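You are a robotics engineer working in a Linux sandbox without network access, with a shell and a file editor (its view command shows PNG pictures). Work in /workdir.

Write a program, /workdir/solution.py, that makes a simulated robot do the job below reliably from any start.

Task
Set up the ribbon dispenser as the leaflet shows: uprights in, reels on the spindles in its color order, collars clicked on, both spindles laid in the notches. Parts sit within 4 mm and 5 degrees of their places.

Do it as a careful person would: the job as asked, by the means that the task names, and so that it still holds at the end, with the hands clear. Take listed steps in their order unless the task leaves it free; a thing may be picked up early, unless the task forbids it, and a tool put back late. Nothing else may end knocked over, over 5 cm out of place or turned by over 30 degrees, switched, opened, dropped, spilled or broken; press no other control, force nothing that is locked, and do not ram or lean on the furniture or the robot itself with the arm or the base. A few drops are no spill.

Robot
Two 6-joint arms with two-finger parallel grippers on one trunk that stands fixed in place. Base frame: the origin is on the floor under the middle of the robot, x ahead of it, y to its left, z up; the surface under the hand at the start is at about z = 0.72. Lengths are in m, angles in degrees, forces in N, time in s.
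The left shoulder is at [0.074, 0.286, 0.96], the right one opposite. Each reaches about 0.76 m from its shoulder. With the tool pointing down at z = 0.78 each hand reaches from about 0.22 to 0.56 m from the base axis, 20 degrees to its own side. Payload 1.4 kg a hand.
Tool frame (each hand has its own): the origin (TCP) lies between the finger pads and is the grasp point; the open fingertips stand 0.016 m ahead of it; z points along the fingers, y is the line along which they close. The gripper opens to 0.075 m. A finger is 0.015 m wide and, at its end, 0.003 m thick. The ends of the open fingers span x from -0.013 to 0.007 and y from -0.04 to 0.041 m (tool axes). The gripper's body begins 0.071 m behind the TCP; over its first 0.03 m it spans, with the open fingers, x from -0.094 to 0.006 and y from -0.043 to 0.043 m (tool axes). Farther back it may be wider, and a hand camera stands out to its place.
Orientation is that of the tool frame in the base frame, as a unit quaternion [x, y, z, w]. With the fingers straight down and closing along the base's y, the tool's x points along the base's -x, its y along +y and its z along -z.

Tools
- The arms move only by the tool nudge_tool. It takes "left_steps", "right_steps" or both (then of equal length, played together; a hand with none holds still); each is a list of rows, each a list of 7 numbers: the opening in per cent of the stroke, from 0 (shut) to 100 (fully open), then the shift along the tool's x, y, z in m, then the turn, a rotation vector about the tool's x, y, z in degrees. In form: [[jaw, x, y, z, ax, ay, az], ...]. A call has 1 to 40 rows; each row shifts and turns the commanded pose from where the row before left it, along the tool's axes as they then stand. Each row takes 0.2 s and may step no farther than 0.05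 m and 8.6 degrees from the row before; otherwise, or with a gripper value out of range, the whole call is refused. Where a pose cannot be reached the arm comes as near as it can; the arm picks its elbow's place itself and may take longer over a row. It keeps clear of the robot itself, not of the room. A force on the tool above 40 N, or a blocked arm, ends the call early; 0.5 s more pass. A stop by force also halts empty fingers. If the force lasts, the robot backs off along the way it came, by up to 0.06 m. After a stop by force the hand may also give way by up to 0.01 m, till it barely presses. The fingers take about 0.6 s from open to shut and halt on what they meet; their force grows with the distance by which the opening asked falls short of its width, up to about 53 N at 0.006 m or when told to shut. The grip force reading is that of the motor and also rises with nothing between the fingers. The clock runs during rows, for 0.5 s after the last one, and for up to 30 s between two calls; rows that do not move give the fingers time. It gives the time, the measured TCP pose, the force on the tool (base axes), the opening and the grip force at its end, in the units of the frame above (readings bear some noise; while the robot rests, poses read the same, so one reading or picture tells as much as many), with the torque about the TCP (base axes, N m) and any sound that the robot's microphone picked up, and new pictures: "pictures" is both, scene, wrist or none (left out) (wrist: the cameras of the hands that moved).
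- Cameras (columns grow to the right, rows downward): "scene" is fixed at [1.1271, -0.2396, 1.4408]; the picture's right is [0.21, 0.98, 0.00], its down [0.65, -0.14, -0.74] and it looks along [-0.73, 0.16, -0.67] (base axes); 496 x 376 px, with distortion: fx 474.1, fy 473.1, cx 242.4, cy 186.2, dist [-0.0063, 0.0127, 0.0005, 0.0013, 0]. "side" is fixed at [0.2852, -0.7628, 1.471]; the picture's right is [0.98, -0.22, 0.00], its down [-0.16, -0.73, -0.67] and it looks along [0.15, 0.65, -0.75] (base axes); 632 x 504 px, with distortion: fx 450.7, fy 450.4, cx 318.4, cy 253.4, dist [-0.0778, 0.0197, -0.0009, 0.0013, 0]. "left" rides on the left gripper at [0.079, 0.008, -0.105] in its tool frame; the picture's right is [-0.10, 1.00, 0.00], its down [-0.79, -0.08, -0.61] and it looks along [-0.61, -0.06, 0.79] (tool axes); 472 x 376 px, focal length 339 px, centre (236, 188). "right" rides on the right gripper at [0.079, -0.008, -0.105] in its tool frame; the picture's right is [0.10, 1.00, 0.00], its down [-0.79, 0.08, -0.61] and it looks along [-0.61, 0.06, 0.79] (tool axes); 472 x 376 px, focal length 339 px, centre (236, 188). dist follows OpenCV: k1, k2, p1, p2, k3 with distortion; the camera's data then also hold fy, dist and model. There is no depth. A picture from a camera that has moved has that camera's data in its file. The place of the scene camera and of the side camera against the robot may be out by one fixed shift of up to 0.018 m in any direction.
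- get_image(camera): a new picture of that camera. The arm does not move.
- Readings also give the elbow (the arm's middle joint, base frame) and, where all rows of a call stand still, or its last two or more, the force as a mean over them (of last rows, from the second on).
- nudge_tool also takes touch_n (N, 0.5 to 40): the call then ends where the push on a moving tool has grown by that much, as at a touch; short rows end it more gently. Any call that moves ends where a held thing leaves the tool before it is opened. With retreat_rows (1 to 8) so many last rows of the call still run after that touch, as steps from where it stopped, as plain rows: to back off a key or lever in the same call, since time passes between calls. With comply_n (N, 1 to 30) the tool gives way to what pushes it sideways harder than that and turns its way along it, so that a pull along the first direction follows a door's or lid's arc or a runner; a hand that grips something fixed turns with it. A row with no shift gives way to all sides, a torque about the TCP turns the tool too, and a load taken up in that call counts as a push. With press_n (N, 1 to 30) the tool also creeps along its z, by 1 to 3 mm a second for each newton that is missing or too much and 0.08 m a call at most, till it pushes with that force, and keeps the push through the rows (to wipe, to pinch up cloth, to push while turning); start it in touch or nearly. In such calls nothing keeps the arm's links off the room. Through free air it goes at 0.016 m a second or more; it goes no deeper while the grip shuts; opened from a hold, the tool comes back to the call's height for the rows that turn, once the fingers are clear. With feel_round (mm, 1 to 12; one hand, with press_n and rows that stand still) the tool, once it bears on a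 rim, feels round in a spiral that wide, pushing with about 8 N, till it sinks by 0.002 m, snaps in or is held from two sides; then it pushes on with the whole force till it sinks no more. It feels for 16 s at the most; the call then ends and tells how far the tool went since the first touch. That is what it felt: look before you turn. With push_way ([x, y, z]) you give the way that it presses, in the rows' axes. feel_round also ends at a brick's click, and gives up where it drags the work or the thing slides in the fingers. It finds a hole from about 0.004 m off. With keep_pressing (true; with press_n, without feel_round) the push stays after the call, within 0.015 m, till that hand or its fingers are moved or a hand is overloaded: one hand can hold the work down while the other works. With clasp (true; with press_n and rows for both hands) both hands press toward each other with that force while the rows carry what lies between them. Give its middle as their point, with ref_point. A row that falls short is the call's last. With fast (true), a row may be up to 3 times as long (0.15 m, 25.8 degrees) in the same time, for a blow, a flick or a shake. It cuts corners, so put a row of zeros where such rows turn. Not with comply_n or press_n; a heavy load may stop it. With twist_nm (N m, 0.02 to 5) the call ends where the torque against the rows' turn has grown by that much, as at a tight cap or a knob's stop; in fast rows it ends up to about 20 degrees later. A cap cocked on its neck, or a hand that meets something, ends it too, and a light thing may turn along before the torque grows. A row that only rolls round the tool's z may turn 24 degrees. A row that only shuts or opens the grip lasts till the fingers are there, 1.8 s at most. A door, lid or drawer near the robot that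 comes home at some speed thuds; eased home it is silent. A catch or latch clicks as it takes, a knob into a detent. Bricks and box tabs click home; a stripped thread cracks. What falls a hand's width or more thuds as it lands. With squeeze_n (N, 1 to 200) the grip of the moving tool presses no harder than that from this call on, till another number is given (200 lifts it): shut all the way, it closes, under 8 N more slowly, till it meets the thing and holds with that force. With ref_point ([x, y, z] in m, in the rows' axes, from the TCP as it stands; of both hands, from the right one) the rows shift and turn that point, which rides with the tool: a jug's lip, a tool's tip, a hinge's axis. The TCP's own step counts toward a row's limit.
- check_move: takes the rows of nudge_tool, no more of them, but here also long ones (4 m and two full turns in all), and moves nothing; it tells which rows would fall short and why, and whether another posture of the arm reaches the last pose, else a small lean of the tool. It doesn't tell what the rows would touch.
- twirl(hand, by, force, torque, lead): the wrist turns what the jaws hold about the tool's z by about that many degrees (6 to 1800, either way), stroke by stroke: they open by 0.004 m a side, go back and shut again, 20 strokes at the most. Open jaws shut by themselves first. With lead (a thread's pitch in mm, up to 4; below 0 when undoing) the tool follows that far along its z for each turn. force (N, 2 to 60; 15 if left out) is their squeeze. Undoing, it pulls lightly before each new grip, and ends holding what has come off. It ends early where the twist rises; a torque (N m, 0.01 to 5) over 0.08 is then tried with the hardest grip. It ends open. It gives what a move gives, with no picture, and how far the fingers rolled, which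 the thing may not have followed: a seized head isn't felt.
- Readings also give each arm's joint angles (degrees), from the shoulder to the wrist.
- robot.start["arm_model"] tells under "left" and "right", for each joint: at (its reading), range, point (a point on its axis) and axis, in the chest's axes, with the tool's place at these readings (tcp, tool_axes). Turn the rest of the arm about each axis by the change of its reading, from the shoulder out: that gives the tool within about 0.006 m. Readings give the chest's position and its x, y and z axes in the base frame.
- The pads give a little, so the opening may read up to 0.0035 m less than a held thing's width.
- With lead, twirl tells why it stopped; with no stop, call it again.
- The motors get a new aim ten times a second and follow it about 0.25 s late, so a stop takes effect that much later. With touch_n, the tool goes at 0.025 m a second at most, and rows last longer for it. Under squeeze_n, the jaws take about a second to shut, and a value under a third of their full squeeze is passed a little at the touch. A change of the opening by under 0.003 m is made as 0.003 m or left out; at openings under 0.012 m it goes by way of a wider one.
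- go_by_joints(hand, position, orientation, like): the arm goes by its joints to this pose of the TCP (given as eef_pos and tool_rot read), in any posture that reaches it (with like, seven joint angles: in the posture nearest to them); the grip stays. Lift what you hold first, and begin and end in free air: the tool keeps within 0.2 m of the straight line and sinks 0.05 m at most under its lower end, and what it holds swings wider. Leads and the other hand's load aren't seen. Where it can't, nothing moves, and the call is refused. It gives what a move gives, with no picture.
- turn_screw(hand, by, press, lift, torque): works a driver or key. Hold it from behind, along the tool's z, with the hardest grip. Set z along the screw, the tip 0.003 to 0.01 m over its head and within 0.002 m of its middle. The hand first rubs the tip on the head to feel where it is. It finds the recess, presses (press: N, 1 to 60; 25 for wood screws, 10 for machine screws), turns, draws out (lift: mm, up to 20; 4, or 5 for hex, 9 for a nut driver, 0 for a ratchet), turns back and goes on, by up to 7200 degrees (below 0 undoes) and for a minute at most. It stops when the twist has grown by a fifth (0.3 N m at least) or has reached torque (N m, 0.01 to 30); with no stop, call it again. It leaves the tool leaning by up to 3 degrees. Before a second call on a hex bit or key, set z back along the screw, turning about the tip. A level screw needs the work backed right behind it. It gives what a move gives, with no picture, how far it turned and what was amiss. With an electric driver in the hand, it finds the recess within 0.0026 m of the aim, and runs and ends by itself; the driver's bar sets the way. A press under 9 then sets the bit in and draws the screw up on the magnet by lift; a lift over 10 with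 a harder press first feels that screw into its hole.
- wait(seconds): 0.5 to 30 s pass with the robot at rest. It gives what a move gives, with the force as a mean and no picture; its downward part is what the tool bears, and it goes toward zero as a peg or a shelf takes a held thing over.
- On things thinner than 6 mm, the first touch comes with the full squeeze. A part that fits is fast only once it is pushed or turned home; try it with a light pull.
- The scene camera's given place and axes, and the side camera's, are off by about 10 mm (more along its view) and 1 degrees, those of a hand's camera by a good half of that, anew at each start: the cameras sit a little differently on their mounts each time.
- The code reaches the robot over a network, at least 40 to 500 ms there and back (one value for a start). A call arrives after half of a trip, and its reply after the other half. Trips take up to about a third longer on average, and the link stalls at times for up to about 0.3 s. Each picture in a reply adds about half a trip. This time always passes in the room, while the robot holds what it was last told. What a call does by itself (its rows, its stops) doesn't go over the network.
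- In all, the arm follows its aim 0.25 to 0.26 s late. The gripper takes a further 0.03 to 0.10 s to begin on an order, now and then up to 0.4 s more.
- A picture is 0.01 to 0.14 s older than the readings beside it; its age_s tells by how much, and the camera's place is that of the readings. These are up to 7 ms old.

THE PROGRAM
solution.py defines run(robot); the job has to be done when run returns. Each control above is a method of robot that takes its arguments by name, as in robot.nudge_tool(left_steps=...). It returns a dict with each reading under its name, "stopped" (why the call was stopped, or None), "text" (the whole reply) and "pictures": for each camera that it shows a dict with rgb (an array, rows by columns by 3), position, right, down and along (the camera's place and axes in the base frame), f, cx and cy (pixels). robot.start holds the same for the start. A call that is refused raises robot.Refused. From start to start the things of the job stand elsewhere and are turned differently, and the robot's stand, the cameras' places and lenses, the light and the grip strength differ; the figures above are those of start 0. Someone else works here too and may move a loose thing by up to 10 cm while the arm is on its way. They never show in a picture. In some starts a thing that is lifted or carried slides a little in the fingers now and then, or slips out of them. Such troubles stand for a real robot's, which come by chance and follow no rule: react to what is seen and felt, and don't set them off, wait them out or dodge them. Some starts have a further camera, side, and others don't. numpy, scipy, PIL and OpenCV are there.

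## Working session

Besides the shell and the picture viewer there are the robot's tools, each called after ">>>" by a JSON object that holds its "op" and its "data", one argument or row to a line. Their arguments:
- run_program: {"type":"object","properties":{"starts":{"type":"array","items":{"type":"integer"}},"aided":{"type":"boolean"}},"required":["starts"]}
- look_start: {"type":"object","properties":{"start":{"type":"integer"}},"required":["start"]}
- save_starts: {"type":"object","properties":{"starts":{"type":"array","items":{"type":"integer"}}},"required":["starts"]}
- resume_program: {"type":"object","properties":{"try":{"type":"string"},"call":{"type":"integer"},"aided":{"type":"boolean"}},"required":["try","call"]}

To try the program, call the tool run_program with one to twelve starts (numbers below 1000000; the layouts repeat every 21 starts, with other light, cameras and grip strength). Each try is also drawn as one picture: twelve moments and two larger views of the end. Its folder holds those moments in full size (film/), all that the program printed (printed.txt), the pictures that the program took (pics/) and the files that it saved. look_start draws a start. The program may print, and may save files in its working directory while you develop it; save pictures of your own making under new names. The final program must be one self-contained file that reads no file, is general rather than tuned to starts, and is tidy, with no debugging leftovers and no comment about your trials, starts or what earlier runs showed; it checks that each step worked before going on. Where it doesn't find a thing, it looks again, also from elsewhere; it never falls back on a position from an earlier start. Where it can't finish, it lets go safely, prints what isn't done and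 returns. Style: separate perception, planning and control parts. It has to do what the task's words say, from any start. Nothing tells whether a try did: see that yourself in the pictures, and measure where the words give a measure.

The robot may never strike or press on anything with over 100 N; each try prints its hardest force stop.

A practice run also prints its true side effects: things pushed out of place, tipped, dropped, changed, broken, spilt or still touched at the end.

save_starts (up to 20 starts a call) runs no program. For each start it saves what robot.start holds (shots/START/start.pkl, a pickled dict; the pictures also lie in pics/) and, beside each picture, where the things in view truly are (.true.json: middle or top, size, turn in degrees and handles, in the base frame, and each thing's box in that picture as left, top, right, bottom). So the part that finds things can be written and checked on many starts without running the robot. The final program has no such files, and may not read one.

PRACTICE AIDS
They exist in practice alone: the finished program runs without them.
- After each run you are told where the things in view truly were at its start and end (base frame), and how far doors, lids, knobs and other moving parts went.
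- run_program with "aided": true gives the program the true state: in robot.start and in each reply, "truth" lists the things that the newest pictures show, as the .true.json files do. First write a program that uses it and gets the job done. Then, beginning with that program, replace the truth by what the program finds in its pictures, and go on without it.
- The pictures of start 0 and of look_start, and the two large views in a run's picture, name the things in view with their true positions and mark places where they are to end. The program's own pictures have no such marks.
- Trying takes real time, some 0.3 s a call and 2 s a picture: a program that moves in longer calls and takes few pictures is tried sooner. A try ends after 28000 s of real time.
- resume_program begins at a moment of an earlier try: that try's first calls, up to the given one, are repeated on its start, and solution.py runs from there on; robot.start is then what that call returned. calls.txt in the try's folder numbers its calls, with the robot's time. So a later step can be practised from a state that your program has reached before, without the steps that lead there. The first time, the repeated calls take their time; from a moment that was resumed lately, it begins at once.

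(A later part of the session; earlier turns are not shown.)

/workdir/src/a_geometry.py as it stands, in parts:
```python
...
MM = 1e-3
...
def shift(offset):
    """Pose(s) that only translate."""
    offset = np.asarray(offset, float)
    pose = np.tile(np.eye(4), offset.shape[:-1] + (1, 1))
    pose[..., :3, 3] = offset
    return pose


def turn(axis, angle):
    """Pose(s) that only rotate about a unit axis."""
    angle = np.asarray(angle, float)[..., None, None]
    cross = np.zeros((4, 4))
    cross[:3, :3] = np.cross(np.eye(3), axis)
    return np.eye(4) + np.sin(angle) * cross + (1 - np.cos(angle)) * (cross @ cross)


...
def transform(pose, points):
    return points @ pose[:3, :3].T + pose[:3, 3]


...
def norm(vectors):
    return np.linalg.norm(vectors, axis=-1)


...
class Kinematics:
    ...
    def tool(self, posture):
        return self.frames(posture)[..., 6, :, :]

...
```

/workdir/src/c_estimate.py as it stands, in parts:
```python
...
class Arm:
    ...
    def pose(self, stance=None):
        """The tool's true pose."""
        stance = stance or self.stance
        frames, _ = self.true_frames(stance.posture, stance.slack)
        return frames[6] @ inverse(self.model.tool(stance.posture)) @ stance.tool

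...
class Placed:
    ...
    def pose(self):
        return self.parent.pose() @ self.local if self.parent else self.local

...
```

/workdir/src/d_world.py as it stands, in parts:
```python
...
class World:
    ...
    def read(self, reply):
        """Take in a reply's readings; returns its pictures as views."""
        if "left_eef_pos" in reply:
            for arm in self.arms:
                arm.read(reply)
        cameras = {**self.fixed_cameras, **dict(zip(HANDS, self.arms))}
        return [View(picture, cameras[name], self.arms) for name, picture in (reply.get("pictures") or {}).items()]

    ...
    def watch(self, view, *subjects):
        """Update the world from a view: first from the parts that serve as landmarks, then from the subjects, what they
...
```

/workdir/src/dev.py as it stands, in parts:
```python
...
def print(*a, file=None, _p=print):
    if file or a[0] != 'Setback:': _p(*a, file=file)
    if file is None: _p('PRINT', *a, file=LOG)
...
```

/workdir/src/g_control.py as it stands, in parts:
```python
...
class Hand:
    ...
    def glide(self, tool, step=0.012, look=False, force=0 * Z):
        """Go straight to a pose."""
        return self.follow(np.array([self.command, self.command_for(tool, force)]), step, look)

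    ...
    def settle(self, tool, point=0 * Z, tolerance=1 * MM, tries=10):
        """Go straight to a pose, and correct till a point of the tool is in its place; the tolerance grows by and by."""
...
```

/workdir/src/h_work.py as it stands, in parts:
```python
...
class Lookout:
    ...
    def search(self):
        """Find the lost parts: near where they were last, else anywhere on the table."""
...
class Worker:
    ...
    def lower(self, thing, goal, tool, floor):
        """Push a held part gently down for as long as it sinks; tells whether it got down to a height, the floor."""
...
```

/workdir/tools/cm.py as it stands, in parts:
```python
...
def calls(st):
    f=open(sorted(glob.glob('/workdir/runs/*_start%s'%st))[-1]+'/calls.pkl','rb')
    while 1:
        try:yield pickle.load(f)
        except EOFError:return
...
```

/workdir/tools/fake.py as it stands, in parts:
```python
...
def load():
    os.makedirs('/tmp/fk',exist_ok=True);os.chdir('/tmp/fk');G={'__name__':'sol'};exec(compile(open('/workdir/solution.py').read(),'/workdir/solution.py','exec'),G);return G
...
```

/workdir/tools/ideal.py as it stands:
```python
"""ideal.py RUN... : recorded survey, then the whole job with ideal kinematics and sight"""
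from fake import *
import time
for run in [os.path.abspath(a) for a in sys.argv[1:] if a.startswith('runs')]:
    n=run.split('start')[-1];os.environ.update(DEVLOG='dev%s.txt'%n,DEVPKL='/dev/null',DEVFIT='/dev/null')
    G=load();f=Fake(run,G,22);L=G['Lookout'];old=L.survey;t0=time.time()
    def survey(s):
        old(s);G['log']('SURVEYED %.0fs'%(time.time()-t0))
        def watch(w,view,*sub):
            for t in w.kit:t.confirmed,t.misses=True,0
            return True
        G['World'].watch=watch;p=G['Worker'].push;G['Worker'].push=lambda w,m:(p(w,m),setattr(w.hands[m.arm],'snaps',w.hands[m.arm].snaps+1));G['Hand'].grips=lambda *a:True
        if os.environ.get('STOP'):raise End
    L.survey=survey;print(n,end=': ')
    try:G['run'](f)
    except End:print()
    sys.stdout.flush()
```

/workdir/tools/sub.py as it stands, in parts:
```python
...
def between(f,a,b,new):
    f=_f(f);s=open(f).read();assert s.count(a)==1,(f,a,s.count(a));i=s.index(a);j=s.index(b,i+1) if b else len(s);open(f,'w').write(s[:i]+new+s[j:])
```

```bash
cd /workdir && cat > tools/t61.py <<'E'
import pickle,glob,re,sys,numpy as np
from numpy.linalg import norm
R=[]
for run in sys.argv[1:]:
    try:L=open(run+'/dev.txt').read().split('\n')
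    except:continue
    ev={};n=0;full=False;se=be=None
    for l in L:
        m=re.match(r'#(\d+)',l)
        if m:n=int(m[1]);pic=n if 'PIC' in l or 'get_image' in l else globals().get('pic')
        if 'PLAN' in l:full='spindle w58' in l and 'direct' in l;key=None;src='table' if ' 74' in l.split(']')[0][-7:] else 'stand'
        m=re.search(r'(trace spindle|see base) .*err\[(.*?)\] tilt(\d+)/(\d+)',l)
        if m:
            e=np.array(m[2].split(),float)
            if 'base' in m[1]:be=e
            else:se=e;tl=int(m[4])-int(m[3])
        if full and 'HEIGHT' in l and key is None:key=pic;ev[key]=[se-be,tl,0,0,src]
        if full and key and 'HEIGHT' in l:ev[key][3]+=1
        if full and 'BLOCKED' in l:ev[key][2]+=1
    f=open(run+'/calls.pkl','rb')
    for i in range(max(ev,default=-1)+1):
        name,k,r=pickle.load(f)
        if i in ev:
            T=r['truth'];sp=[t for t in T if t['name'].endswith('spindle') and 60<t['tilt']<120 and t['centre'][2]>.8]
            if not sp:continue
            c=np.array(sp[0]['centre']);P=np.array([t['centre'] for t in T if t['name'].endswith('reel') and norm(t['centre']-c)<.066 and abs(t['centre'][2]-c[2])<.02])
            if len(P)!=5:continue
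            ax=(P[-1]-P[0])/norm(P[-1]-P[0]);o=((P-c)@ax+.0945-.0273-.013-.026*np.arange(5))*1e3;d=ev[i]
            R.append([*o,d[0]@ax]);print(run[-3:],d[4],o.round(),'ax%.1f side%.1f'%(d[0]@ax,d[0]@np.cross([0,0,1],ax)),*d[1:4])
print(np.mean(R,0).round(1),np.std(R,0).round(1))
E
python3 tools/t61.py runs/02[34]_start*
```

```text
148 table [-1.  0.  0.  1.  1.] ax-3.4 side-0.4 9 1 15
148 stand [-1. -1.  1.  1.  1.] ax-1.8 side0.3 2 0 7
149 table [-0. -0.  0.  0.  2.] ax6.6 side0.3 -1 3 25
149 table [-0. -0.  0.  2.  2.] ax-0.3 side-1.2 2 0 7
149 stand [-1. -1.  1.  2.  2.] ax-2.9 side0.6 2 0 14
151 stand [-1. -1.  2.  2.  2.] ax-0.1 side-0.8 -2 0 8
151 stand [-2. -2.  1.  1.  1.] ax-0.2 side-0.8 0 0 7
156 stand [-1. -1.  1.  1.  2.] ax-1.3 side-0.6 1 0 7
156 stand [-1.  2.  2.  1.  2.] ax-2.4 side0.0 0 0 9
158 stand [-1. -1.  2.  2.  2.] ax-0.8 side0.3 0 0 7
158 stand [-2. -2.  1.  1.  1.] ax-1.4 side-0.3 1 0 7
159 table [0. 1. 2. 2. 2.] ax-0.3 side-0.2 -1 0 6
159 stand [-1. -1.  2.  2.  2.] ax0.6 side1.8 0 0 8
160 table [-1.  0.  0.  2.  2.] ax3.1 side0.8 0 1 26
160 stand [-1. -1.  2.  2.  2.] ax-0.8 side0.1 0 0 8
162 table [-0.  0.  1.  2.  2.] ax-1.8 side-0.4 0 0 8
162 stand [-1. -1.  2.  2.  2.] ax-3.4 side-2.6 0 0 8
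163 table [0. 0. 1. 1. 2.] ax2.8 side0.7 1 0 9
163 stand [-1. -1.  1.  2.  1.] ax-2.6 side1.0 1 0 10
164 table [-0. -1.  0.  1.  2.] ax-2.0 side1.1 1 0 8
164 table [ 0. -0.  0.  1.  1.] ax2.0 side-0.1 -2 0 7
166 table [1. 1. 1. 1. 2.] ax0.3 side0.1 1 0 8
166 stand [-1. -1.  2.  2.  2.] ax-1.2 side0.0 0 0 8
168 stand [-2. -2.  1.  1.  1.] ax-1.0 side1.1 -1 0 8
168 stand [-1. -1.  1.  1.  1.] ax-0.2 side2.4 0 0 9
171 table [0. 0. 1. 1. 2.] ax-0.6 side0.8 0 0 9
171 stand [-1. -1.  2.  2.  2.] ax-0.7 side-0.7 1 0 7
174 table [-1. -1. -1. -1.  1.] ax2.9 side0.5 -1 3 25
174 table [-1. -1. -1.  0.  1.] ax0.4 side0.2 0 0 9
174 stand [-1. -1.  1.  1.  2.] ax-1.6 side-1.1 0 0 7
175 table [-1. -1. -1.  0.  1.] ax-0.3 side0.1 0 0 6
175 stand [-2. -2.  1.  1.  1.] ax-1.2 side2.6 0 0 7
176 table [0. 0. 1. 1. 2.] ax-0.4 side-0.7 0 0 9
176 stand [-2. -2.  0.  1.  1.] ax-1.0 side0.3 1 0 13
178 stand [-2. -2.  1.  1.  1.] ax-0.9 side-0.9 0 0 7
178 stand [-1. -1.  2.  2.  2.] ax-0.6 side-0.5 0 0 7
180 table [-2. -2. -1. -1.  1.] ax-1.9 side-0.6 -1 0 7
180 table [-2. -2.  1.  1.  1.] ax-2.9 side1.4 3 0 8
182 table [-1. -1. -1.  0.  1.] ax6.1 side2.4 0 0 14
182 table [-0. -0.  2.  2.  2.] ax-1.2 side1.1 0 0 7
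183 table [0. 0. 0. 0. 2.] ax4.5 side0.4 -3 0 8
183 stand [-2. -2.  1.  1.  1.] ax-0.5 side-0.4 0 0 8
186 table [-1.  0.  0.  1.  2.] ax4.5 side-0.7 -1 3 28
186 table [0. 0. 1. 1. 2.] ax5.1 side0.5 -4 3 26
186 table [-1. -1.  0.  0.  2.] ax-1.3 side-0.2 -1 0 9
186 stand [-1. -1.  2.  2.  2.] ax3.0 side1.0 3 0 11
188 table [-1. -1. -1.  1.  1.] ax-1.9 side-0.8 -1 0 7
188 stand [-2. -2.  1.  1.  2.] ax-0.6 side-0.2 0 0 13
[-0.9 -0.7  1.   1.3  1.7 -0.1] [0.7 0.9 0.9 0.7 0.5 2.4]
```

```bash
cd /workdir && for a in "186 478 493" "174 528 543"; do ./s $a 'lack\|see\|trace' | tr '\n' ' ' | sed 's/HEIGHT spindle//g; s/#/\n#/g; s/w5[0-9] g[0-9]*//g' | cut -c1-90; done
```

```text
 
#478 l 7 [545 10 818] F[6 -7 0]   H[2.8 -4.1 -11.8] 
#479 l 9 [540 11 820] F[4 -3 -0]   H[-0.7 -1 -10.3]  BLOCKED 
#480 l 11 [542 9 850] F[1 -1 -1]  PIC  see base True 0.76(1.3) 0.82(1.4) 0.82(1.4) 0.82(1.
#481 get_image {'camera': 'right'}  see base True 0.95(2.4) n326  err[-7.6 -2.1 -0.1]   se
#482 l 4 [540 11 835] F[12 -9 -3]    lack [1.2 2 -1.4] 
#483 l 1 [541 13 835] F[3 -2 -2]    lack [0.5 0.7 -0.6] 
#484 l 1 [541 13 834] F[13 -10 -3]    lack [0.1 0.2 -0.3] 
#485 l 5 [540 12 831] F[-9 7 -4]   
#486 l 6 [539 12 827] F[-1 0 -1]   H[-1.3 0.4 -2.6] 
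#487 l 6 [540 14 822] F[1 -2 -0]   H[-1.2 1.1 -8.2] 
#488 l 6 [541 10 820] F[-2 2 -1]   H[1.4 -0.8 -10.4] 
#489 l 5 [544 12 819] F[-3 2 0]   H[2.3 -0.8 -11.2] 
#490 l 7 [540 12 820] F[4 -2 0]   H[0.4 0.5 -9.9] 
#491 l 6 [542 17 820] F[-5 2 -0]   H[0.5 3.7 -10.5] 
#492 l 8 [541 7 818] F[-4 2 -0]   H[1.5 -4.3 -12]
 
#528 l 7 [600 100 799] F[-6 -0 2]   H[5.2 -1.1 -15] 
#529 l 9 [596 99 800] F[9 -3 -1]   H[1.9 -0.1 -13.3]  BLOCKED 
#530 l 12 [591 101 816] F[0 -0 -3]  PIC  trace spindle True 0.52 0.54 moved [0 0 0] err[1.
#531 get_image {'camera': 'right'}  see base True 0.88(0.8) n296  err[-0.5 -6.2 -0.1]   se
#532 l 4 [595 100 817] F[5 -2 -1]    lack [0.3 0.1 0.9] 
#533 l 1 [595 101 817] F[-7 3 -1]    lack [0.2 -0.3 1.4] 
#534 l 1 [594 100 815] F[-2 0 -4]    lack [0.5 -0.5 3.3] 
#535 l 1 [594 101 815] F[0 -1 -3]    lack [0.5 -0.9 3.6] 
#536 l 1 [594 100 814] F[1 -0 -3]    lack [1.6 0.3 4.3] 
#537 l 1 [594 101 814] F[0 1 -2]    lack [1.4 -0.7 4.3] 
#538 l 1 [595 101 817] F[1 -1 -2]    lack [0.1 -0.2 1] 
#539 l 5 [596 100 818] F[-1 0 -1]   
#540 l 6 [593 101 810] F[-1 0 -0]   H[-1.5 1 -3.7] 
#541 l 6 [594 104 805] F[1 -0 -1]   H[-1.2 3.4 -9] 
#542 l 6 [595 98 802] F[-2 1 -0]   H[0.3 -0.8 -11.7]
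```

```bash
cd /workdir && ./ed <<'E'
between('h','            aside = turn(Z, 2.4 * attempt)','            self.world.watch(hand.glide(tool(goal.entry + 0.014)','''            aimed = functools.partial(tool, aside=goal.aim(attempt))
            hand.settle(aimed(goal.entry + 4 * MM), transform(thing.local, goal.lead), goal.tolerance)
            hand.glide(aimed(goal.entry - 3 * MM), 0.003)
            hand.glide(aimed(goal.entry - 4 * MM), 0.003, force=-1.7 * Z)
            if self.lower(thing, goal, aimed, goal.entry - goal.started):
                return aimed
''')
sub('h','''        def tool(height):
            return shift(height * Z) @''','''        def tool(height, aside=0 * Z):
            return shift(height * Z + aside) @''')
sub('f','''    def height_of(self, thing):''','''    def aim(self, attempt):
        """How far beside its place a part is aimed in an attempt: to and fro along its sway, and out along a spiral."""
        spiral = 0.4 * MM * max(attempt - 1, 0) * turn(Z, 2.4 * attempt)[:3, 0]
        return spiral + (0.2, 1.1, -0.8)[attempt % 3] * self.pose()[:3, :3] @ self.sway

    def height_of(self, thing):''')
sub('a','import itertools','import functools\nimport itertools')
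E
sed -n 1,99p src/a_geometry.py; sed -n 1,38p src/c_estimate.py; sed -n '/^def sample/,/^class EdgeFit/p' src/c_estimate.py; sed -n '/^class Fingers/,$p' src/c_estimate.py; sed -n '1,/^class Overview/p' src/e_find.py; cat build.sh
```

```text
2618 solution.py
"""Sets up the ribbon dispenser: uprights in, reels and collars on the spindles, spindles in the notches.

The file has five parts: models (of the robot and of the kit), perception, planning, control and the job itself.
Lengths are in metres, angles in radians, poses are 4 x 4 matrices, and a small motion is a "twist": three shifts
and a rotation vector.
"""
import copy
import functools
import itertools

import cv2
import numpy as np
from scipy import ndimage
from scipy.optimize import lsq_linear
from scipy.spatial.distance import cdist
from scipy.spatial.transform import Rotation

MM = 1e-3
DEG = np.pi / 180
X, Y, Z = np.eye(3)
TABLE = 0.72
HANDS = ("left", "right")


class Failure(Exception):
    """A step did not work."""


class NoWay(Failure):
    """An arm cannot get to a pose; it has not moved."""


# ======================================================================================================================
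# Models: poses
# ======================================================================================================================

def shift(offset):
    """Pose(s) that only translate."""
    offset = np.asarray(offset, float)
    pose = np.tile(np.eye(4), offset.shape[:-1] + (1, 1))
    pose[..., :3, 3] = offset
    return pose


def turn(axis, angle):
    """Pose(s) that only rotate about a unit axis."""
    angle = np.asarray(angle, float)[..., None, None]
    cross = np.zeros((4, 4))
    cross[:3, :3] = np.cross(np.eye(3), axis)
    return np.eye(4) + np.sin(angle) * cross + (1 - np.cos(angle)) * (cross @ cross)


def from_twist(twist):
    pose = shift(twist[:3])
    pose[:3, :3] = Rotation.from_rotvec(twist[3:]).as_matrix()
    return pose


def twist_between(first, second):
    """The twist, in the axes of the first pose, that leads to the second."""
    step = np.linalg.solve(first, second)
    return np.r_[step[:3, 3], Rotation.from_matrix(step[:3, :3]).as_rotvec()]


def adjoint(pose):
    """The matrix that takes a twist in a pose's own axes to those of its parent."""
    matrix = np.zeros((6, 6))
    matrix[:3, :3] = matrix[3:, 3:] = pose[:3, :3]
    matrix[:3, 3:] = np.cross(pose[:3, 3], pose[:3, :3].T).T
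    return matrix


def transform(pose, points):
    return points @ pose[:3, :3].T + pose[:3, 3]


def spread(mm, degrees):
    """Standard deviations of a twist; each argument is one number or three."""
    return np.r_[np.ones(3) * mm * MM, np.ones(3) * degrees * DEG]


def norm(vectors):
    return np.linalg.norm(vectors, axis=-1)


def unit(vectors):
    return vectors / (norm(vectors)[..., None] + 1e-12)


def angle_between(first, second):
    return np.arccos(np.clip(np.sum(unit(first) * unit(second), axis=-1), -1, 1))


def degrees_from(first, last, step):
    return np.arange(first, last + step / 2, step) * DEG


inverse = np.linalg.inv

# ======================================================================================================================
# Perception: one estimate of the arms' errors, the cameras' places and the parts' poses
# ======================================================================================================================

class Estimate:
    """The joint uncertainty of all that is estimated, kept by a Kalman filter. Each owner keeps its own mean."""

    def __init__(self):
        self.cov = np.zeros((0, 0))
        self.owners = []

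    def enrol(self, owner, sigmas):
        known = len(self.cov)
        self.cov = np.pad(self.cov, (0, len(sigmas)))
        self.owners.append(owner)
        span = slice(known, len(self.cov))
        self.forget(span, sigmas)
        return span

    def forget(self, span, sigmas):
        self.cov[span] = self.cov[:, span] = 0
        self.cov[span, span] = np.diag(np.square(sigmas))

    def widen(self, span, block):
        """A Jacobian with respect to one owner's errors as one with respect to all."""
        full = np.zeros((6, len(self.cov)))
        full[:, span] = block
        return full

    def update(self, jacobian, residual, noise):
        gain = self.cov @ jacobian.T @ inverse(jacobian @ self.cov @ jacobian.T + noise)
        keep = np.eye(len(self.cov)) - gain @ jacobian
        self.cov = keep @ self.cov @ keep.T + gain @ noise @ gain.T
        step = gain @ residual
        for owner in self.owners:
            owner.correct(step[owner.span])


def sample(image, pixels, method=cv2.INTER_LINEAR, border=cv2.BORDER_REPLICATE):
    pixels = np.clip(pixels, -1e4, 1e4).astype(np.float32)
    return cv2.remap(image, pixels[..., 0], pixels[..., 1], method, borderMode=border)


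class View:
    """One picture, with the camera that took it: a hand's, or one that is fixed in the room."""

    def __init__(self, picture, camera, arms):
        self.camera = camera
        self.stance = camera.stance if camera in arms else None
        self.rgb = np.ascontiguousarray(picture["rgb"])
        self.channels = cv2.GaussianBlur(self.rgb.astype(np.float32), (0, 0), 0.6) @ OPPONENTS
        logs = np.log(cv2.GaussianBlur(self.rgb.astype(np.float32), (0, 0), 0.8) + 6)
        self.tones, self.warmth = np.dstack([logs.mean(axis=2), -np.diff(logs)]), logs[..., 0] - logs[..., 2]
        self.focal = np.array([picture["f"], picture.get("fy", picture["f"])])
        self.centre = np.array([picture["cx"], picture["cy"]]) - 0.5
        self.distortion = picture.get("dist")
        self.clear = np.pad(np.ones(np.subtract(self.rgb.shape[:2], 6), np.uint8), 3)
        for arm in arms:
            if arm is not camera:
                self.mask_arm(arm)
        self.mask_fingers()

    def pose(self):
        return self.camera.pose(self.stance) @ self.camera.mount if self.stance else self.camera.pose()

    def jacobian(self):
        return self.camera.jacobian(self.stance) if self.stance else self.camera.jacobian()

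    def project(self, points):
        """Pixels of points given in the camera's frame; far outside the picture for those that it cannot see."""
        flat = np.clip(points[..., :2] / np.maximum(points[..., 2:], 1e-6), -50, 50)
        if self.distortion is not None:
            k1, k2, p1, p2, k3 = self.distortion
            x, y = flat[..., 0], flat[..., 1]
            square = x * x + y * y
            radial = 1 + square * (k1 + square * (k2 + square * k3))
            bent = np.stack([x * radial + 2 * p1 * x * y + p2 * (square + 2 * x * x),
                             y * radial + 2 * p2 * x * y + p1 * (square + 2 * y * y)], axis=-1)
            flat = np.where(square[..., None] < 1.3, bent, flat)
        return flat * self.focal + self.centre

    def pixels(self, points):
        return self.project(transform(inverse(self.pose()), points))

    def shows(self, pixels):
        return sample(self.open, pixels, cv2.INTER_NEAREST, cv2.BORDER_CONSTANT) > 0

    def mask_arm(self, arm):
        balls = arm.model.balls(arm.stance.opening)
        centres = place_balls(inverse(self.pose()) @ arm.true_frames(arm.stance.posture, 0.0)[0], balls)
        for centre, pixel, radius in zip(centres, self.project(centres), balls[:, 4]):
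            if centre[2] > 0.5 * norm(centre):
                size = (radius + 3 * MM) * self.focal[0] * norm(centre) / centre[2] ** 2
                cv2.circle(self.clear, (int(pixel[0]), int(pixel[1])), int(size) + 2, 0, -1)

    def mask_fingers(self):
        """Leave open only those pixels that show neither an arm nor the camera's own gripper."""
        self.open = self.clear.copy()
        if not self.stance:
            return
        root = np.array([[-60, 0, -75], [6.5, 0, -85], [6.5, 27, -85], [6.5, 27, -61]]) * MM
        finger = np.r_[FINGER_OUTLINE, root] + self.stance.opening / 2 * Y
        rail = np.array([[6.5, -65, -58], [6.5, 65, -58], [6.5, 65, -100], [6.5, -65, -100]]) * MM
        for outline in (finger, finger * [1, -1, 1], rail):
            corners = self.project(transform(inverse(self.camera.mount), outline)).round().astype(np.int32)
            cv2.fillPoly(self.open, [corners], 0)
            cv2.polylines(self.open, [corners], True, 0, 7)

    def edge_strength(self, pixels, normals, signs, offsets):
        """How strong an edge is at each offset (half a pixel apart) along each normal, from 0 up."""
        offsets = np.r_[offsets[0] - [1, 0.5], offsets, offsets[-1] + [0.5, 1]]
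        line = pixels[:, None] + normals[:, None] * offsets[:, None]
        along = (normals[:, ::-1] * [1, -1])[:, None]
        profiles = sum(sample(self.channels, line + along * aside, cv2.INTER_CUBIC) for aside in (-1, 0, 1)) / 3
        slope = (profiles[:, 4:] + profiles[:, 3:-1] - profiles[:, 1:-3] - profiles[:, :-4]) / 2
        strength = norm(slope) / (profiles[..., 0].mean(axis=1, keepdims=True) + 40)
        wrong_way = slope[..., 0] * signs[:, None] < 0
        return strength * np.where(wrong_way, 0.1, 1) * self.shows(line[:, 2:-2])


def hidden(eye, points, solids):
    """Which points have one of the solids between them and the eye."""
    if not len(solids):
        return np.zeros(len(points), bool)
    at_eye = solids[..., :3] @ eye + solids[..., 3] + 0.25 * MM
    at_points = np.einsum("sfa,na->nsf", solids[..., :3], points) + solids[..., 3] + 0.25 * MM
    crossing = at_eye / np.where(at_eye == at_points, 1e-12, at_eye - at_points)
    entry = np.where(at_eye >= at_points, crossing, 0).max(axis=-1).clip(min=0)
    leaving = np.where(at_eye < at_points, crossing, 1).min(axis=-1).clip(max=1)
    return (entry < leaving).any(axis=-1)


class EdgeFit:
class Fingers:
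    """The outline of a gripper's fingers at some opening, as a shape to fit."""

    solids = ()

    def __init__(self, opening):
        self.outlines = [(FINGER_OUTLINE + opening / 2 * Y) * [1, sign, 1] for sign in (1, -1)]

    def edges(self, _):
        edges = []
        for corners, outside in zip(self.outlines, (Y, -Y)):
            for start, end, brighter in zip(corners, corners[1:], (outside, outside, Z, -outside, -outside)):
                edges.append(line_edge(0.92 * start + 0.08 * end, 0.08 * start + 0.92 * end, brighter))
        return np.concatenate(edges)


def find_mount(arm, views):
    """Find where a hand's camera truly sits, from the fingers in its pictures."""
    for view in views:
        view.open = view.clear
    tool = inverse(arm.mount)
    lever = adjoint(arm.mount)
    cov = lever @ np.diag(spread([4.5, 4.5, 8], 0.45) ** 2) @ lever.T
    fits = [EdgeFit(view, Fingers(view.stance.opening), tool, cov) for view in views]
    start = max(fits, key=lambda fit: fit.share).pose
    fits = [EdgeFit(view, Fingers(view.stance.opening), start, 0.05 * cov) for view in views]
    fits = [fit for fit in fits if fit.share > 0.5]
    information = sum(fit.information for fit in fits) + inverse(cov)
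    pull = sum(fit.information @ twist_between(start, fit.pose) for fit in fits) + inverse(cov) @ twist_between(start, tool)
    arm.mount = inverse(start @ from_twist(np.linalg.solve(information, pull)))
    for view in views:
        view.mask_fingers()


# ======================================================================================================================
# Perception: finding parts whose places are not known
# ======================================================================================================================

GRID_CELL = 2 * MM
GRID = np.dstack(np.meshgrid(np.arange(0.12, 0.92, GRID_CELL), np.arange(-0.64, 0.64, GRID_CELL), TABLE, indexing="ij"))


def peaks(scores, count, spacing, least):
    """The cells of the grid with the highest scores, some way apart."""
    scores = scores.astype(np.float32)
    for _ in range(count):
        row, column = np.unravel_index(scores.argmax(), scores.shape)
        if scores[row, column] < least:
            return
        cv2.circle(scores, (int(column), int(row)), int(spacing / GRID_CELL), -1, -1)
        yield row, column


def label_colour(view, pose):
    """The name of the colour on the top of a reel with this pose in a camera's frame; None if it is not a known one."""
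    colours = []
    for radii in ((0.017, 0.021), ((REEL_BORE + LABEL_INNER) / 2, (LABEL_OUTER + REEL_RADIUS) / 2)):
        points = np.concatenate([round_edge(radius, REEL_HEIGHT)[:, :3] for radius in radii])
        pixels = view.project(transform(pose, points[None]))
        if view.shows(pixels).mean() < 0.4:
            return None
        colours.append(np.median(sample(view.rgb, pixels)[view.shows(pixels)], axis=0) + 1)
    distances = {name: norm(colours[0] / colours[1] - tint) for name, tint in LABEL_TINTS.items()}
    name = min(distances, key=distances.get)
    return name if distances[name] < 0.35 else None


def spot_reels(view):
    """The reels that lie flat in a view, even if its camera is placed only roughly: pairs of colour and fit."""
    camera, pixels = view.pose(), view.pixels(GRID + REEL_HEIGHT * Z)
    paleness = np.log(sample(view.rgb.min(axis=2), pixels) + np.float32(20))
    inside = cv2.blur(view.shows(pixels).astype(np.float32), (25, 25)) > 0.8
    radii = np.hypot(*np.indices((35, 35)) - 17) * GRID_CELL
    rings = np.digitize(radii, [REEL_BORE, LABEL_INNER, LABEL_OUTER, REEL_RADIUS])
    scores = [cv2.matchTemplate(paleness, cv2.GaussianBlur(np.float32([0, 1, label, 1, 0.1])[rings], (0, 0), 0.7),
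                                cv2.TM_CCOEFF_NORMED) for label in (0, 1)]
    found = []
    for cell in peaks(np.pad(np.maximum(*scores), 17) * inside, 14, 0.045, 0.45):
        pose, cov = inverse(camera) @ shift(GRID[cell]), np.diag(spread(2, 3) ** 2)
        cov[:3, :3] += 0.04 ** 2 * np.outer(*[camera[:3, 3] - GRID[cell]] * 2)
        white = label_colour(view, pose) == "white"
        fit = EdgeFit(view, WHITE_REEL if white else REEL, pose, cov)
        colour = label_colour(view, fit.pose)
        if colour and fit.share > 0.72 and white == (colour == "white"):
            found.append((colour, fit))
    return found


def table_tone(view):
    """The commonest warm tone where the table is."""
    pixels = view.pixels(GRID[50:-50:4, ::4])
    seen = sample(view.tones, pixels)[view.shows(pixels) & (np.abs(sample(view.warmth, pixels) - 0.37) < 0.25)]
    seen = np.r_[seen, [[4.6, 0.15, 0.2]]]
    tone = np.median(seen, axis=0)
    for _ in range(3):
        distances = norm((seen - tone) / TONES["table"][1])
        tone = np.median(seen[distances <= np.median(distances)], axis=0)
    return tone


class Overview:
#!/bin/bash
# build.sh [final | extra files...]
cd /workdir
if [ "$1" = final ]; then cat src/[a-j]_*.py | sed -e :a -e '/^\n*$/{$d;N;ba' -e '}' > solution.py; else cat src/[a-j]_*.py src/dev.py "$@" > solution.py; fi
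python3 -m py_compile solution.py && wc -l solution.py
```

```bash
cd /workdir && ls && cat build.sh && wc -l src/*.py && time python3 tools/ideal.py runs/014_start46 2>&1 | tail -15
```

```text
__pycache__
build.sh
ed
exp
pics
runs
s
shots
solution.py
src
start0
tools
v
#!/bin/bash
# build.sh [final | extra files...]
cd /workdir
if [ "$1" = final ]; then cat src/[a-j]_*.py | sed -e :a -e '/^\n*$/{$d;N;ba' -e '}' > solution.py; else cat src/[a-j]_*.py src/dev.py "$@" > solution.py; fi
python3 -m py_compile solution.py && wc -l solution.py
   210 src/a_geometry.py
   265 src/b_kit.py
   483 src/c_estimate.py
   349 src/d_world.py
    76 src/dev.py
   255 src/e_find.py
   461 src/f_plan.py
   139 src/g_control.py
   322 src/h_work.py
    58 src/i_job.py
  2618 total
46: The dispenser is set up.
real	0m58.813s
user	0m58.104s
sys	0m0.828s
```

```bash
cd /workdir && ./build.sh final && python3 -m pyflakes solution.py 2>&1 | head; awk 'length>125{print FILENAME": "FNR": "length}' solution.py | wc -l; awk '{ if (length>m) m=length } END {print m}' solution.py; grep -n "def watch" -A14 solution.py; grep -n "def holds" -A14 solution.py; grep -n "open(\|pickle\|truth\|import " solution.py
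```

```text
2542 solution.py
python3.13: No module named pyflakes
7
128
1254:    def watch(self, view, *subjects):
1255-        """Update the world from a view: first from the parts that serve as landmarks, then from the subjects, what they
1256-        rest on and what rests on them. Tells whether the last subject showed. A hand's camera sees
1257-        a flat or thin part that it holds edge on, and so can't tell how it lies."""
1258-        eye, watched, sightings = view.pose()[:3, 3], self.around(*subjects), {}
1259-        for thing in sorted(self.things, key=lambda thing: norm(thing.middle() - eye)):
1260-            if thing.shape.kind in ("reel", "base", "stand") and thing.parent is None and thing not in watched:
1261-                self.track(view, thing, [table_slack(thing, 3, 2)])
1262-        for thing in sorted(watched, key=lambda thing: sum(thing.rests_on(other) for other in watched + self.arms)):
1263-            if thing.parent is not view.camera or thing.shape not in (UPRIGHT, SPINDLE) or lies_full(thing):
1264-                sightings[thing] = self.track(view, thing, self.slacks(thing))
1265-        verdicts = [seen for thing, seen in sightings.items() if seen is not None
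1266-                    and (thing is subjects[-1] or (thing.parent is subjects[-1] and not lies_full(thing.parent)))]
1267-        return any(verdicts) if verdicts else None
1268-
1655:    def holds(self, thing, leniency=1):
1656-        """Whether a part has been seen to sit in this goal."""
1657-        middle = shift(thing.shape.middle)
1658-        offset = twist_between(self.seat @ middle, thing.local @ middle)
1659-        return (thing.known() and thing.confirmed and thing.parent is self.parent
1660-                and np.all(np.abs(offset[:5]) < (leniency * self.allowance + 1.5 * self.play)[:5]))
1661-
1662-    def liking(self, grasps):
1663-        pitches = np.arctan2(grasps[:, 0, 2], -grasps[:, 2, 2])[:, None]
1664-        return 0.0 if self.pitch is None else -((pitches - self.pitch) / (60 * DEG)) ** 2
1665-
1666-
1667-def slot_goal(base, end):
1668-    local = shift([end * SLOT_OFFSET, 0, BASE_HEIGHT - TENON_HEIGHT]) @ turn(Z, np.pi / 2)
1669-    return Goal(base, local, TENON_HEIGHT, force=12, play=spread([0.4, 0.3, 0.4], [0.6, 0.3, 0.3]), pitch=0.0)
7:import copy
8:import functools
9:import itertools
11:import cv2
12:import numpy as np
13:from scipy import ndimage
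14:from scipy.optimize import lsq_linear
15:from scipy.spatial.distance import cdist
16:from scipy.spatial.transform import Rotation
```

```bash
cd /workdir && cat src/h_work.py src/i_job.py
```

```text
# ======================================================================================================================
# Control: looking round
# ======================================================================================================================

class Lookout:
    """Moves the cameras, to find parts and to make sure of them."""

    def __init__(self, robot, world, hands):
        self.robot, self.world, self.hands = robot, world, hands

    def make_room_for(self, arm):
        """Park the other arm; if this one is in its way, it goes first."""
        try:
            self.hands[self.world.other(arm)].park()
        except NoWay:
            self.hands[arm].park()
            self.hands[self.world.other(arm)].park()

    def park_both(self):
        lower = min(self.world.arms, key=lambda arm: arm.pose()[2, 3])
        self.make_room_for(lower)
        self.hands[lower].park()

    def picture(self, camera):
        return self.world.read(self.robot.get_image(camera=camera))[0]

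    def look_at(self, arm, point, distance, things=(), elevation=30 * DEG, across=0 * Z, ahead=()):
        """Have a free hand's camera look at a point; returns its view, or the scene camera's if it finds no place."""
        tool = plan_look(self.world, arm, point, distance, elevation, across, things, ahead)
        try:
            return self.picture("scene") if tool is None else self.hands[arm].travel(tool, STROKE, look=True)
        except NoWay:
            return self.picture("scene")

    def look_round(self, points, distance, things=(), elevation=60 * DEG, across=0 * Z):
        """Views of some points from both hands, first from the nearer one."""
        for arm in sorted(self.world.arms, key=lambda arm: norm(points - arm.model.root).min()):
            self.make_room_for(arm)
            for point in points[norm((points - arm.model.root)[:, :2]) < 0.75]:
                view = self.look_at(arm, point, distance, things, elevation, across)
                self.world.watch(view, *things)
                yield view

    def survey(self):
        """Look over the whole table, and find the kit and what else stands there."""
        world = self.world
        self.park_both()
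        fixed, views = [self.picture(name) for name in world.fixed_cameras], []
        for arm, hand in self.hands.items():
            views += [hand.travel(arm.model.tool(posture), look=True) for posture in SURVEY]
            hand.park()
        calibrate(world, views + fixed)
        overview = Overview(world, views + fixed)
        self.find_lost(overview, but=SPINDLE)
        world.place_rack()
        base = world.all("base")[0]
        world.room.set_bare(overview.bare_table(), None if base.lost else base.middle())
        self.find_lost(overview)
        self.search()
        world.room.set_work_area(np.array([thing.middle() for thing in world.kit]))

    def find_lost(self, overview, but=None):
        for thing in self.world.lost():
            if thing.shape is not but:
                overview.find(thing, [(goal.seat, goal.play, goal.parent) for goal in free_seats(self.world, thing)])

    def search(self):
        """Find the lost parts: near where they were last, else anywhere on the table."""
        for thing in self.world.lost():
            if thing.lost and thing.last_seen is not None:
                spot = np.r_[thing.last_seen[:2], TABLE]
                self.find_lost(Overview(self.world, list(self.look_round(spot + [0.05 * X, -0.05 * X], 0.36))))
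        for distance, elevation in ((0.34, 70 * DEG), (0.42, 40 * DEG)):
            if self.world.lost():
                self.find_lost(Overview(self.world, list(self.look_round(SEARCH_POINTS, distance, (), elevation))))
        if self.world.lost():
            raise Failure("cannot find the " + ", the ".join(thing.name for thing in self.world.lost()))

    def make_sure_of(self, thing):
        """Look at a part till it shows where it is supposed to be; if it does not, it is lost."""
        thing.confirmed = False
        distance, across = 0.22 + thing.shape.radius, thing.pose()[:3, 2] * [1, 1, 0]
        for elevation in (35 * DEG, 65 * DEG)[::1 if thing.parent else -1]:
            if any(thing.confirmed for _ in self.look_round(thing.middle()[None], distance, [thing], elevation, across)):
                return
        thing.lose()

    def clear_doubts(self):
        """Make sure of all parts that have not shown where they should have. What is on a spindle stays on it."""
        for thing in self.world.kit:
            doubted = thing.doubted() and thing.parent not in self.world.all("spindle")
            if thing.known() and (doubted or not thing.confirmed):
                self.make_sure_of(thing)
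        self.search()


# ======================================================================================================================
# Control: handling parts
# ======================================================================================================================

class Worker:
    """Picks parts up and puts them in place."""

    def __init__(self, robot):
        self.world = World(robot.start)
        self.hands = {arm: Hand(robot, self.world, arm) for arm in self.world.arms}
        self.lookout = Lookout(robot, self.world, self.hands)

    def approach(self, move):
        """Bring a hand up to a part, and see on the way that the part is still there."""
        thing, hand, watch, planned = move.thing, self.hands[move.arm], self.world.watch, move.tool()
        self.lookout.make_room_for(move.arm)
        from_afar = watch(hand.travel(way_out(planned, 0.06), move.grip.opening(GRASP_GAP), look=True), thing)
        seen = watch(hand.glide(way_out(planned, 0.035), look=True), thing)
        if (from_afar if seen is None else seen) is False or norm(move.tool()[:3, 3] - planned[:3, 3]) > 8 * MM:
            thing.confirmed = False
            raise Failure(f"the {thing.name} is not where it was")
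        hand.learn(way_out(planned, 0.035), 0 * Z)
        hand.settle(way_out(move.tool(), 0.02), tries=1)

    def drag(self, move):
        """Slide a disc over the table, with the shut fingertips in its bore. If it does not show afterwards, it may be
        wedged on them, and is shed just over the table."""
        disc, hand = move.thing, self.hands[move.arm]
        self.approach(move)
        hand.settle(shift(8 * MM * Z) @ move.tool(), tolerance=1.5 * MM)
        hand.press(move.tool(), 3)
        start, way = move.tool(), (move.goal.pose() - disc.pose())[:3, 3]
        disc.place(move.goal.pose(), spread([8, 8, 0.1], 0.1))
        for share in np.linspace(0, 1, 2 + int(norm(way) / 0.02))[1:]:
            hand.press(shift(share * way) @ start, 3)
        hand.glide(shift(0.012 * Z + way) @ start)
        if self.world.watch(hand.glide(way_out(shift(way) @ start, 0.06), look=True), disc) is False:
            hand.settle(shift(5 * MM * Z + way) @ start, tolerance=3 * MM)
            hand.set_opening(2 * REEL_BORE)
            hand.glide(way_out(shift(way) @ start, 0.06))

    def pick(self, move):
        thing, arm, hand = move.thing, move.arm, self.hands[move.arm]
        self.approach(move)
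        thing.confirmed = False
        hand.settle(way_out(move.tool(), 0.008), tries=1)
        hand.settle(move.tool(), tolerance=1.3 * MM)
        hand.set_opening(0.0, move.grip.squeeze)
        thing.grip = move.grip
        offset = twist_between(arm.pose(), move.tool()) * [1, 0, 1, 0, 1, 0]
        lift = 0.04 + 0.02 * (thing.parent is not None)
        thing.place(from_twist(offset) @ inverse(move.grasp), spread(0.3, 0.4), arm)
        thing.loosen(slack_about(thing, arm.pose(), [1.2, 0, 1.2], [0, 1.5, 0]))
        thing.loosen(np.diag(spread([0, 0, 3], 0) ** 2) * (thing.grips is SPINDLE.grips))
        self.world.shake(thing)
        hand.check_grip()
        self.world.watch(hand.glide(shift(lift * Z) @ arm.pose(), 0.008, look=True), thing)

    def rate_goal(self, thing, goal):
        return rate_grasps(self.world, thing.parent, thing, goal, thing.grip, inverse(thing.local)[None], strict=False)[0]

    def carry(self, thing, goal):
        """Carry a held part to just over its goal. Returns the tool's pose as a function of the part's height."""
        hand, scores = self.hands[thing.parent], self.rate_goal(thing, goal)
        if not np.isfinite(scores.max()):
            raise Failure(f"the {thing.name} cannot be put in its place as it is held")
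        symmetry = thing.shape.symmetries[scores.argmax()]

        def tool(height, aside=0 * Z):
            return shift(height * Z + aside) @ goal.pose() @ symmetry @ inverse(thing.local)

        view = hand.travel(tool(goal.entry + 0.02), look=True)
        self.world.shake(thing)
        self.world.watch(view, goal.parent, thing)
        hand.learn(tool(goal.entry + 0.02), thing.local[:3, 3])
        return tool

    def release(self, thing, goal):
        """Open the fingers and draw back; returns the hand's view from there."""
        arm, hand = thing.parent, self.hands[thing.parent]
        thing.place(goal.seat, goal.play, goal.parent)
        self.world.shake(thing)
        hand.set_opening(thing.grip.opening(goal.gap))
        hand.trim = np.eye(4)
        return hand.glide(way_out(arm.pose(), 0.06), look=True)

    def set_down(self, thing, goal):
        hand, tool = self.hands[thing.parent], self.carry(thing, goal)
        hand.settle(tool(6 * MM), tries=1)
        hand.glide(tool(-1 * MM), 0.004)
        view = self.release(thing, goal)
        thing.loosen(table_slack(thing, 2, 2))
        self.world.watch(view, thing)

    def lower(self, thing, goal, tool, floor):
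        """Push a held part gently down for as long as it sinks; tells whether it got down to a height, the floor."""
        heights, sway = [np.inf] * 4 + [goal.height_of(thing)], goal.pose()[:3, :3] @ goal.sway * (floor > 0)
        ways = itertools.cycle([-sway, sway, np.cross(Z, sway), np.cross(sway, Z)])
        while floor < heights[-1] < heights[-5 if sway.any() else -2] - 1 * MM:
            aside = shift(next(ways) * min(len(heights) / 5, 2))
            self.hands[thing.parent].glide(aside @ tool(heights[-1] - 4 * MM), 0.003, force=-2.8 * Z)
            heights.append(goal.height_of(thing))
        return heights[-1] <= floor

    def enter(self, thing, goal):
        """Carry a held part to its goal and get it started there, with the other hand's camera looking on from the
        side. Returns the tool's pose as a function of the part's height."""
        arm, hand, helper = thing.parent, self.hands[thing.parent], self.world.other(thing.parent)
        hold, tool = thing.local, self.carry(thing, goal)
        mouth = transform(goal.pose(), goal.lead) + (goal.entry + 0.03) * Z
        depth = max(mouth[2] - TABLE - 0.1, 0)
        view = self.lookout.look_at(helper, mouth - 0.7 * depth * Z, 0.24 + 0.9 * depth, [goal.parent, thing],
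                                    across=unit(np.cross(arm.pose()[:3, 1], Z)), ahead=[tool(0), way_out(tool(0), 0.06)])
        for attempt in range(goal.attempts):
            self.world.watch(view, goal.parent, thing)
            if any(other.doubted() for other in self.world.kit if goal.parent.rests_on(other) and other.parent is None):
                raise Failure(f"the {goal.parent.name} is not where it was")
            if norm(twist_between(hold, thing.local) / spread(14, 20)) > 1 or (attempt and thing.doubted()):
                raise Failure(f"the {thing.name} has slid in the fingers")
            aimed = functools.partial(tool, aside=goal.aim(attempt))
            hand.settle(aimed(goal.entry + 4 * MM), transform(thing.local, goal.lead), goal.tolerance)
            hand.glide(aimed(goal.entry - 3 * MM), 0.003)
            hand.glide(aimed(goal.entry - 4 * MM), 0.003, force=-1.7 * Z)
            if self.lower(thing, goal, aimed, goal.entry - goal.started):
                return aimed
            self.world.watch(hand.glide(tool(goal.entry + 0.014), 0.006, look=True), goal.parent, thing)
            view = self.lookout.picture(helper.hand)
        raise Failure(f"the {thing.name} does not go in")

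    def insert(self, thing, goal):
        """Put a held part in its goal, press it home and see how it sits there."""
        arm, hand = thing.parent, self.hands[thing.parent]
        tool = self.enter(thing, goal)
        hand.press(tool(0), min(goal.force, 2.5))
        if goal.force:
            self.lower(thing, goal, tool, -0.03)
            hand.press(tool(min(goal.height_of(thing), 0)), goal.force)
            hand.glide(tool(goal.height_of(thing)))
        self.world.watch(self.release(thing, goal), goal.parent, thing)
        self.world.watch(self.lookout.picture(self.world.other(arm).hand), goal.parent, thing)

    def push(self, move):
        """Push a collar down its spindle, harder and harder, till it is heard to snap or the spindle begins to lean."""
        collar, hand, snaps = move.thing, self.hands[move.arm], self.snaps()
        self.approach(move)
        hand.settle(shift(4 * MM * Z) @ move.tool())
        for force in (3, 6, 10, 14, 17, 20, 23, 26, 29):
            if hand.press(move.tool(), force) > 7 * MM or self.snaps() > snaps:
                break
        hand.trim = np.eye(4)
        hand.glide(shift(2 * MM * Z) @ move.tool(), 0.007)
        hand.set_opening(collar.grip.opening(GRASP_GAP))
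        self.world.watch(hand.glide(way_out(move.tool(), 0.05), look=True), collar)

    def snaps(self):
        return sum(hand.snaps for hand in self.hands.values())

    def let_go(self):
        """As a last resort, lower what a hand still holds till it rests on something, and open the fingers there."""
        for arm in self.hands:
            for thing in self.world.on(arm):
                start = arm.pose()
                self.lower(thing, Goal(None, thing.pose()), lambda height: shift(height * Z) @ start, TABLE - start[2, 3])
                self.release(thing, Goal(None, thing.pose(), play=spread(5, 5)))

    def free_hands(self):
        """After a failure, take the hands away from the work, and put down what they still hold."""
        for arm, hand in self.hands.items():
            for thing in self.world.on(arm):
                if not hand.grips(thing):
                    thing.lose()
        for arm, hand in self.hands.items():
            for thing in self.world.on(arm):
                hand.back_off(shift(0.03 * Z) @ arm.pose())
                self.lookout.make_room_for(arm)
                for place in stopovers(self.world, thing):
                    if np.isfinite(self.rate_goal(thing, place).max()):
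                        return (self.insert if place.parent else self.set_down)(thing, place)
                self.let_go()
        for arm, hand in self.hands.items():
            if hand.opening == 0 or hand.wedged():
                hand.set_opening(min(arm.stance.opening + 0.015, STROKE))
                hand.back_off(way_out(arm.pose(), 0.05))

    def make(self, move):
        if move.grip not in move.thing.grips:
            return self.drag(move)
        self.pick(move)
        return (self.insert if move.goal.parent else self.set_down)(move.thing, move.goal)

    def bring(self, thing, goal=None):
        """Get a part into its goal and see it sit there, or (None) within easy reach; try again after failures. A part
        that seems to sit a little off gets a second look before it is taken out again."""
        failures = []
        for _ in range(14):
            try:
                self.free_hands()
                self.lookout.clear_doubts()
                if goal and goal.holds(thing, 5) and not goal.holds(thing):
                    thing.place(goal.seat, goal.play, goal.parent)
                    self.lookout.clear_doubts()
                if goal.holds(thing) if goal else thing not in hard_to_reach(self.world):
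                    return
                self.make(plan_move(self.world, thing, goal, len(failures)))
            except Failure as failure:
                failures.append(str(failure))
                print("Setback:", failure)
                if failures.count(failures[-1]) >= 4:
                    raise
        raise Failure(f"the {thing.name} does not come to sit in its place")

    def click_on(self, collar, goal):
        """Put a collar on its spindle, and push it till it has been heard to snap."""
        snaps = self.snaps()
        for failures in range(6):
            self.bring(collar, goal)
            try:
                if self.snaps() == snaps:
                    self.push(plan_push(self.world, collar, failures))
            except Failure as failure:
                print("Setback:", failure)
            if self.snaps() > snaps:
                return
        raise Failure("a collar does not click")


# ======================================================================================================================
# The job
# ======================================================================================================================

def put_uprights_in(worker, _):
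    world = worker.world
    for thing in hard_to_reach(world):
        worker.bring(thing)
    base, uprights = world.all("base")[0], sorted(world.all("upright"), key=lambda upright: upright.middle()[0])
    for goal in sorted((slot_goal(base, end) for end in (1, -1)), key=lambda goal: goal.pose()[1, 3] - goal.pose()[0, 3]):
        worker.bring(max(uprights, key=lambda upright: (goal.holds(upright), upright.parent is None)), goal)


def put_reels_on(worker, spindles):
    world = worker.world
    for spindle, colours in zip(spindles, COLOUR_ORDER):
        if spindle.parent is None:
            worker.bring(spindle, min(free_seats(world, spindle), key=lambda goal: goal.pose()[0, 3]))
        for level, colour in enumerate(colours):
            worker.bring(world.reels[colour], rod_goal(spindle, level))


def click_collars_on(worker, spindles):
    for spindle, collar in zip(spindles, worker.world.all("collar")):
        worker.click_on(collar, collar_goal(spindle))
        spindle.grips = [FULL_SPINDLE_GRIP]


def lay_spindles_in(worker, spindles):
    """Lay both spindles in, then make sure that laying the second has left the first in its place."""
    for spindle, row in 2 * list(zip(spindles, (1, -1))):
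        spindle.confirmed = False
        worker.bring(spindle, notch_goal(worker.world.all("base")[0], row))


STAGES = {"uprights in": put_uprights_in, "reels on the spindles": put_reels_on,
          "collars clicked on": click_collars_on, "spindles laid in the notches": lay_spindles_in}


def run(robot):
    worker, left_to_do = Worker(robot), list(STAGES)
    try:
        for hand in worker.hands.values():
            hand.hold_still()
        worker.lookout.survey()
        spindles = sorted(worker.world.all("spindle"), key=lambda spindle: spindle.middle()[0])
        for name, stage in STAGES.items():
            stage(worker, spindles)
            left_to_do.remove(name)
    except (Failure, robot.Refused) as failure:
        print(f"Stopped, because {failure}. Not done: {'; '.join(left_to_do)}.")
    for withdraw in (worker.free_hands, worker.let_go, worker.lookout.park_both):
        try:
            withdraw()
        except (Failure, robot.Refused) as failure:
            print(f"Could not withdraw, because {failure}.")
    if not left_to_do:
        print("The dispenser is set up.")
```

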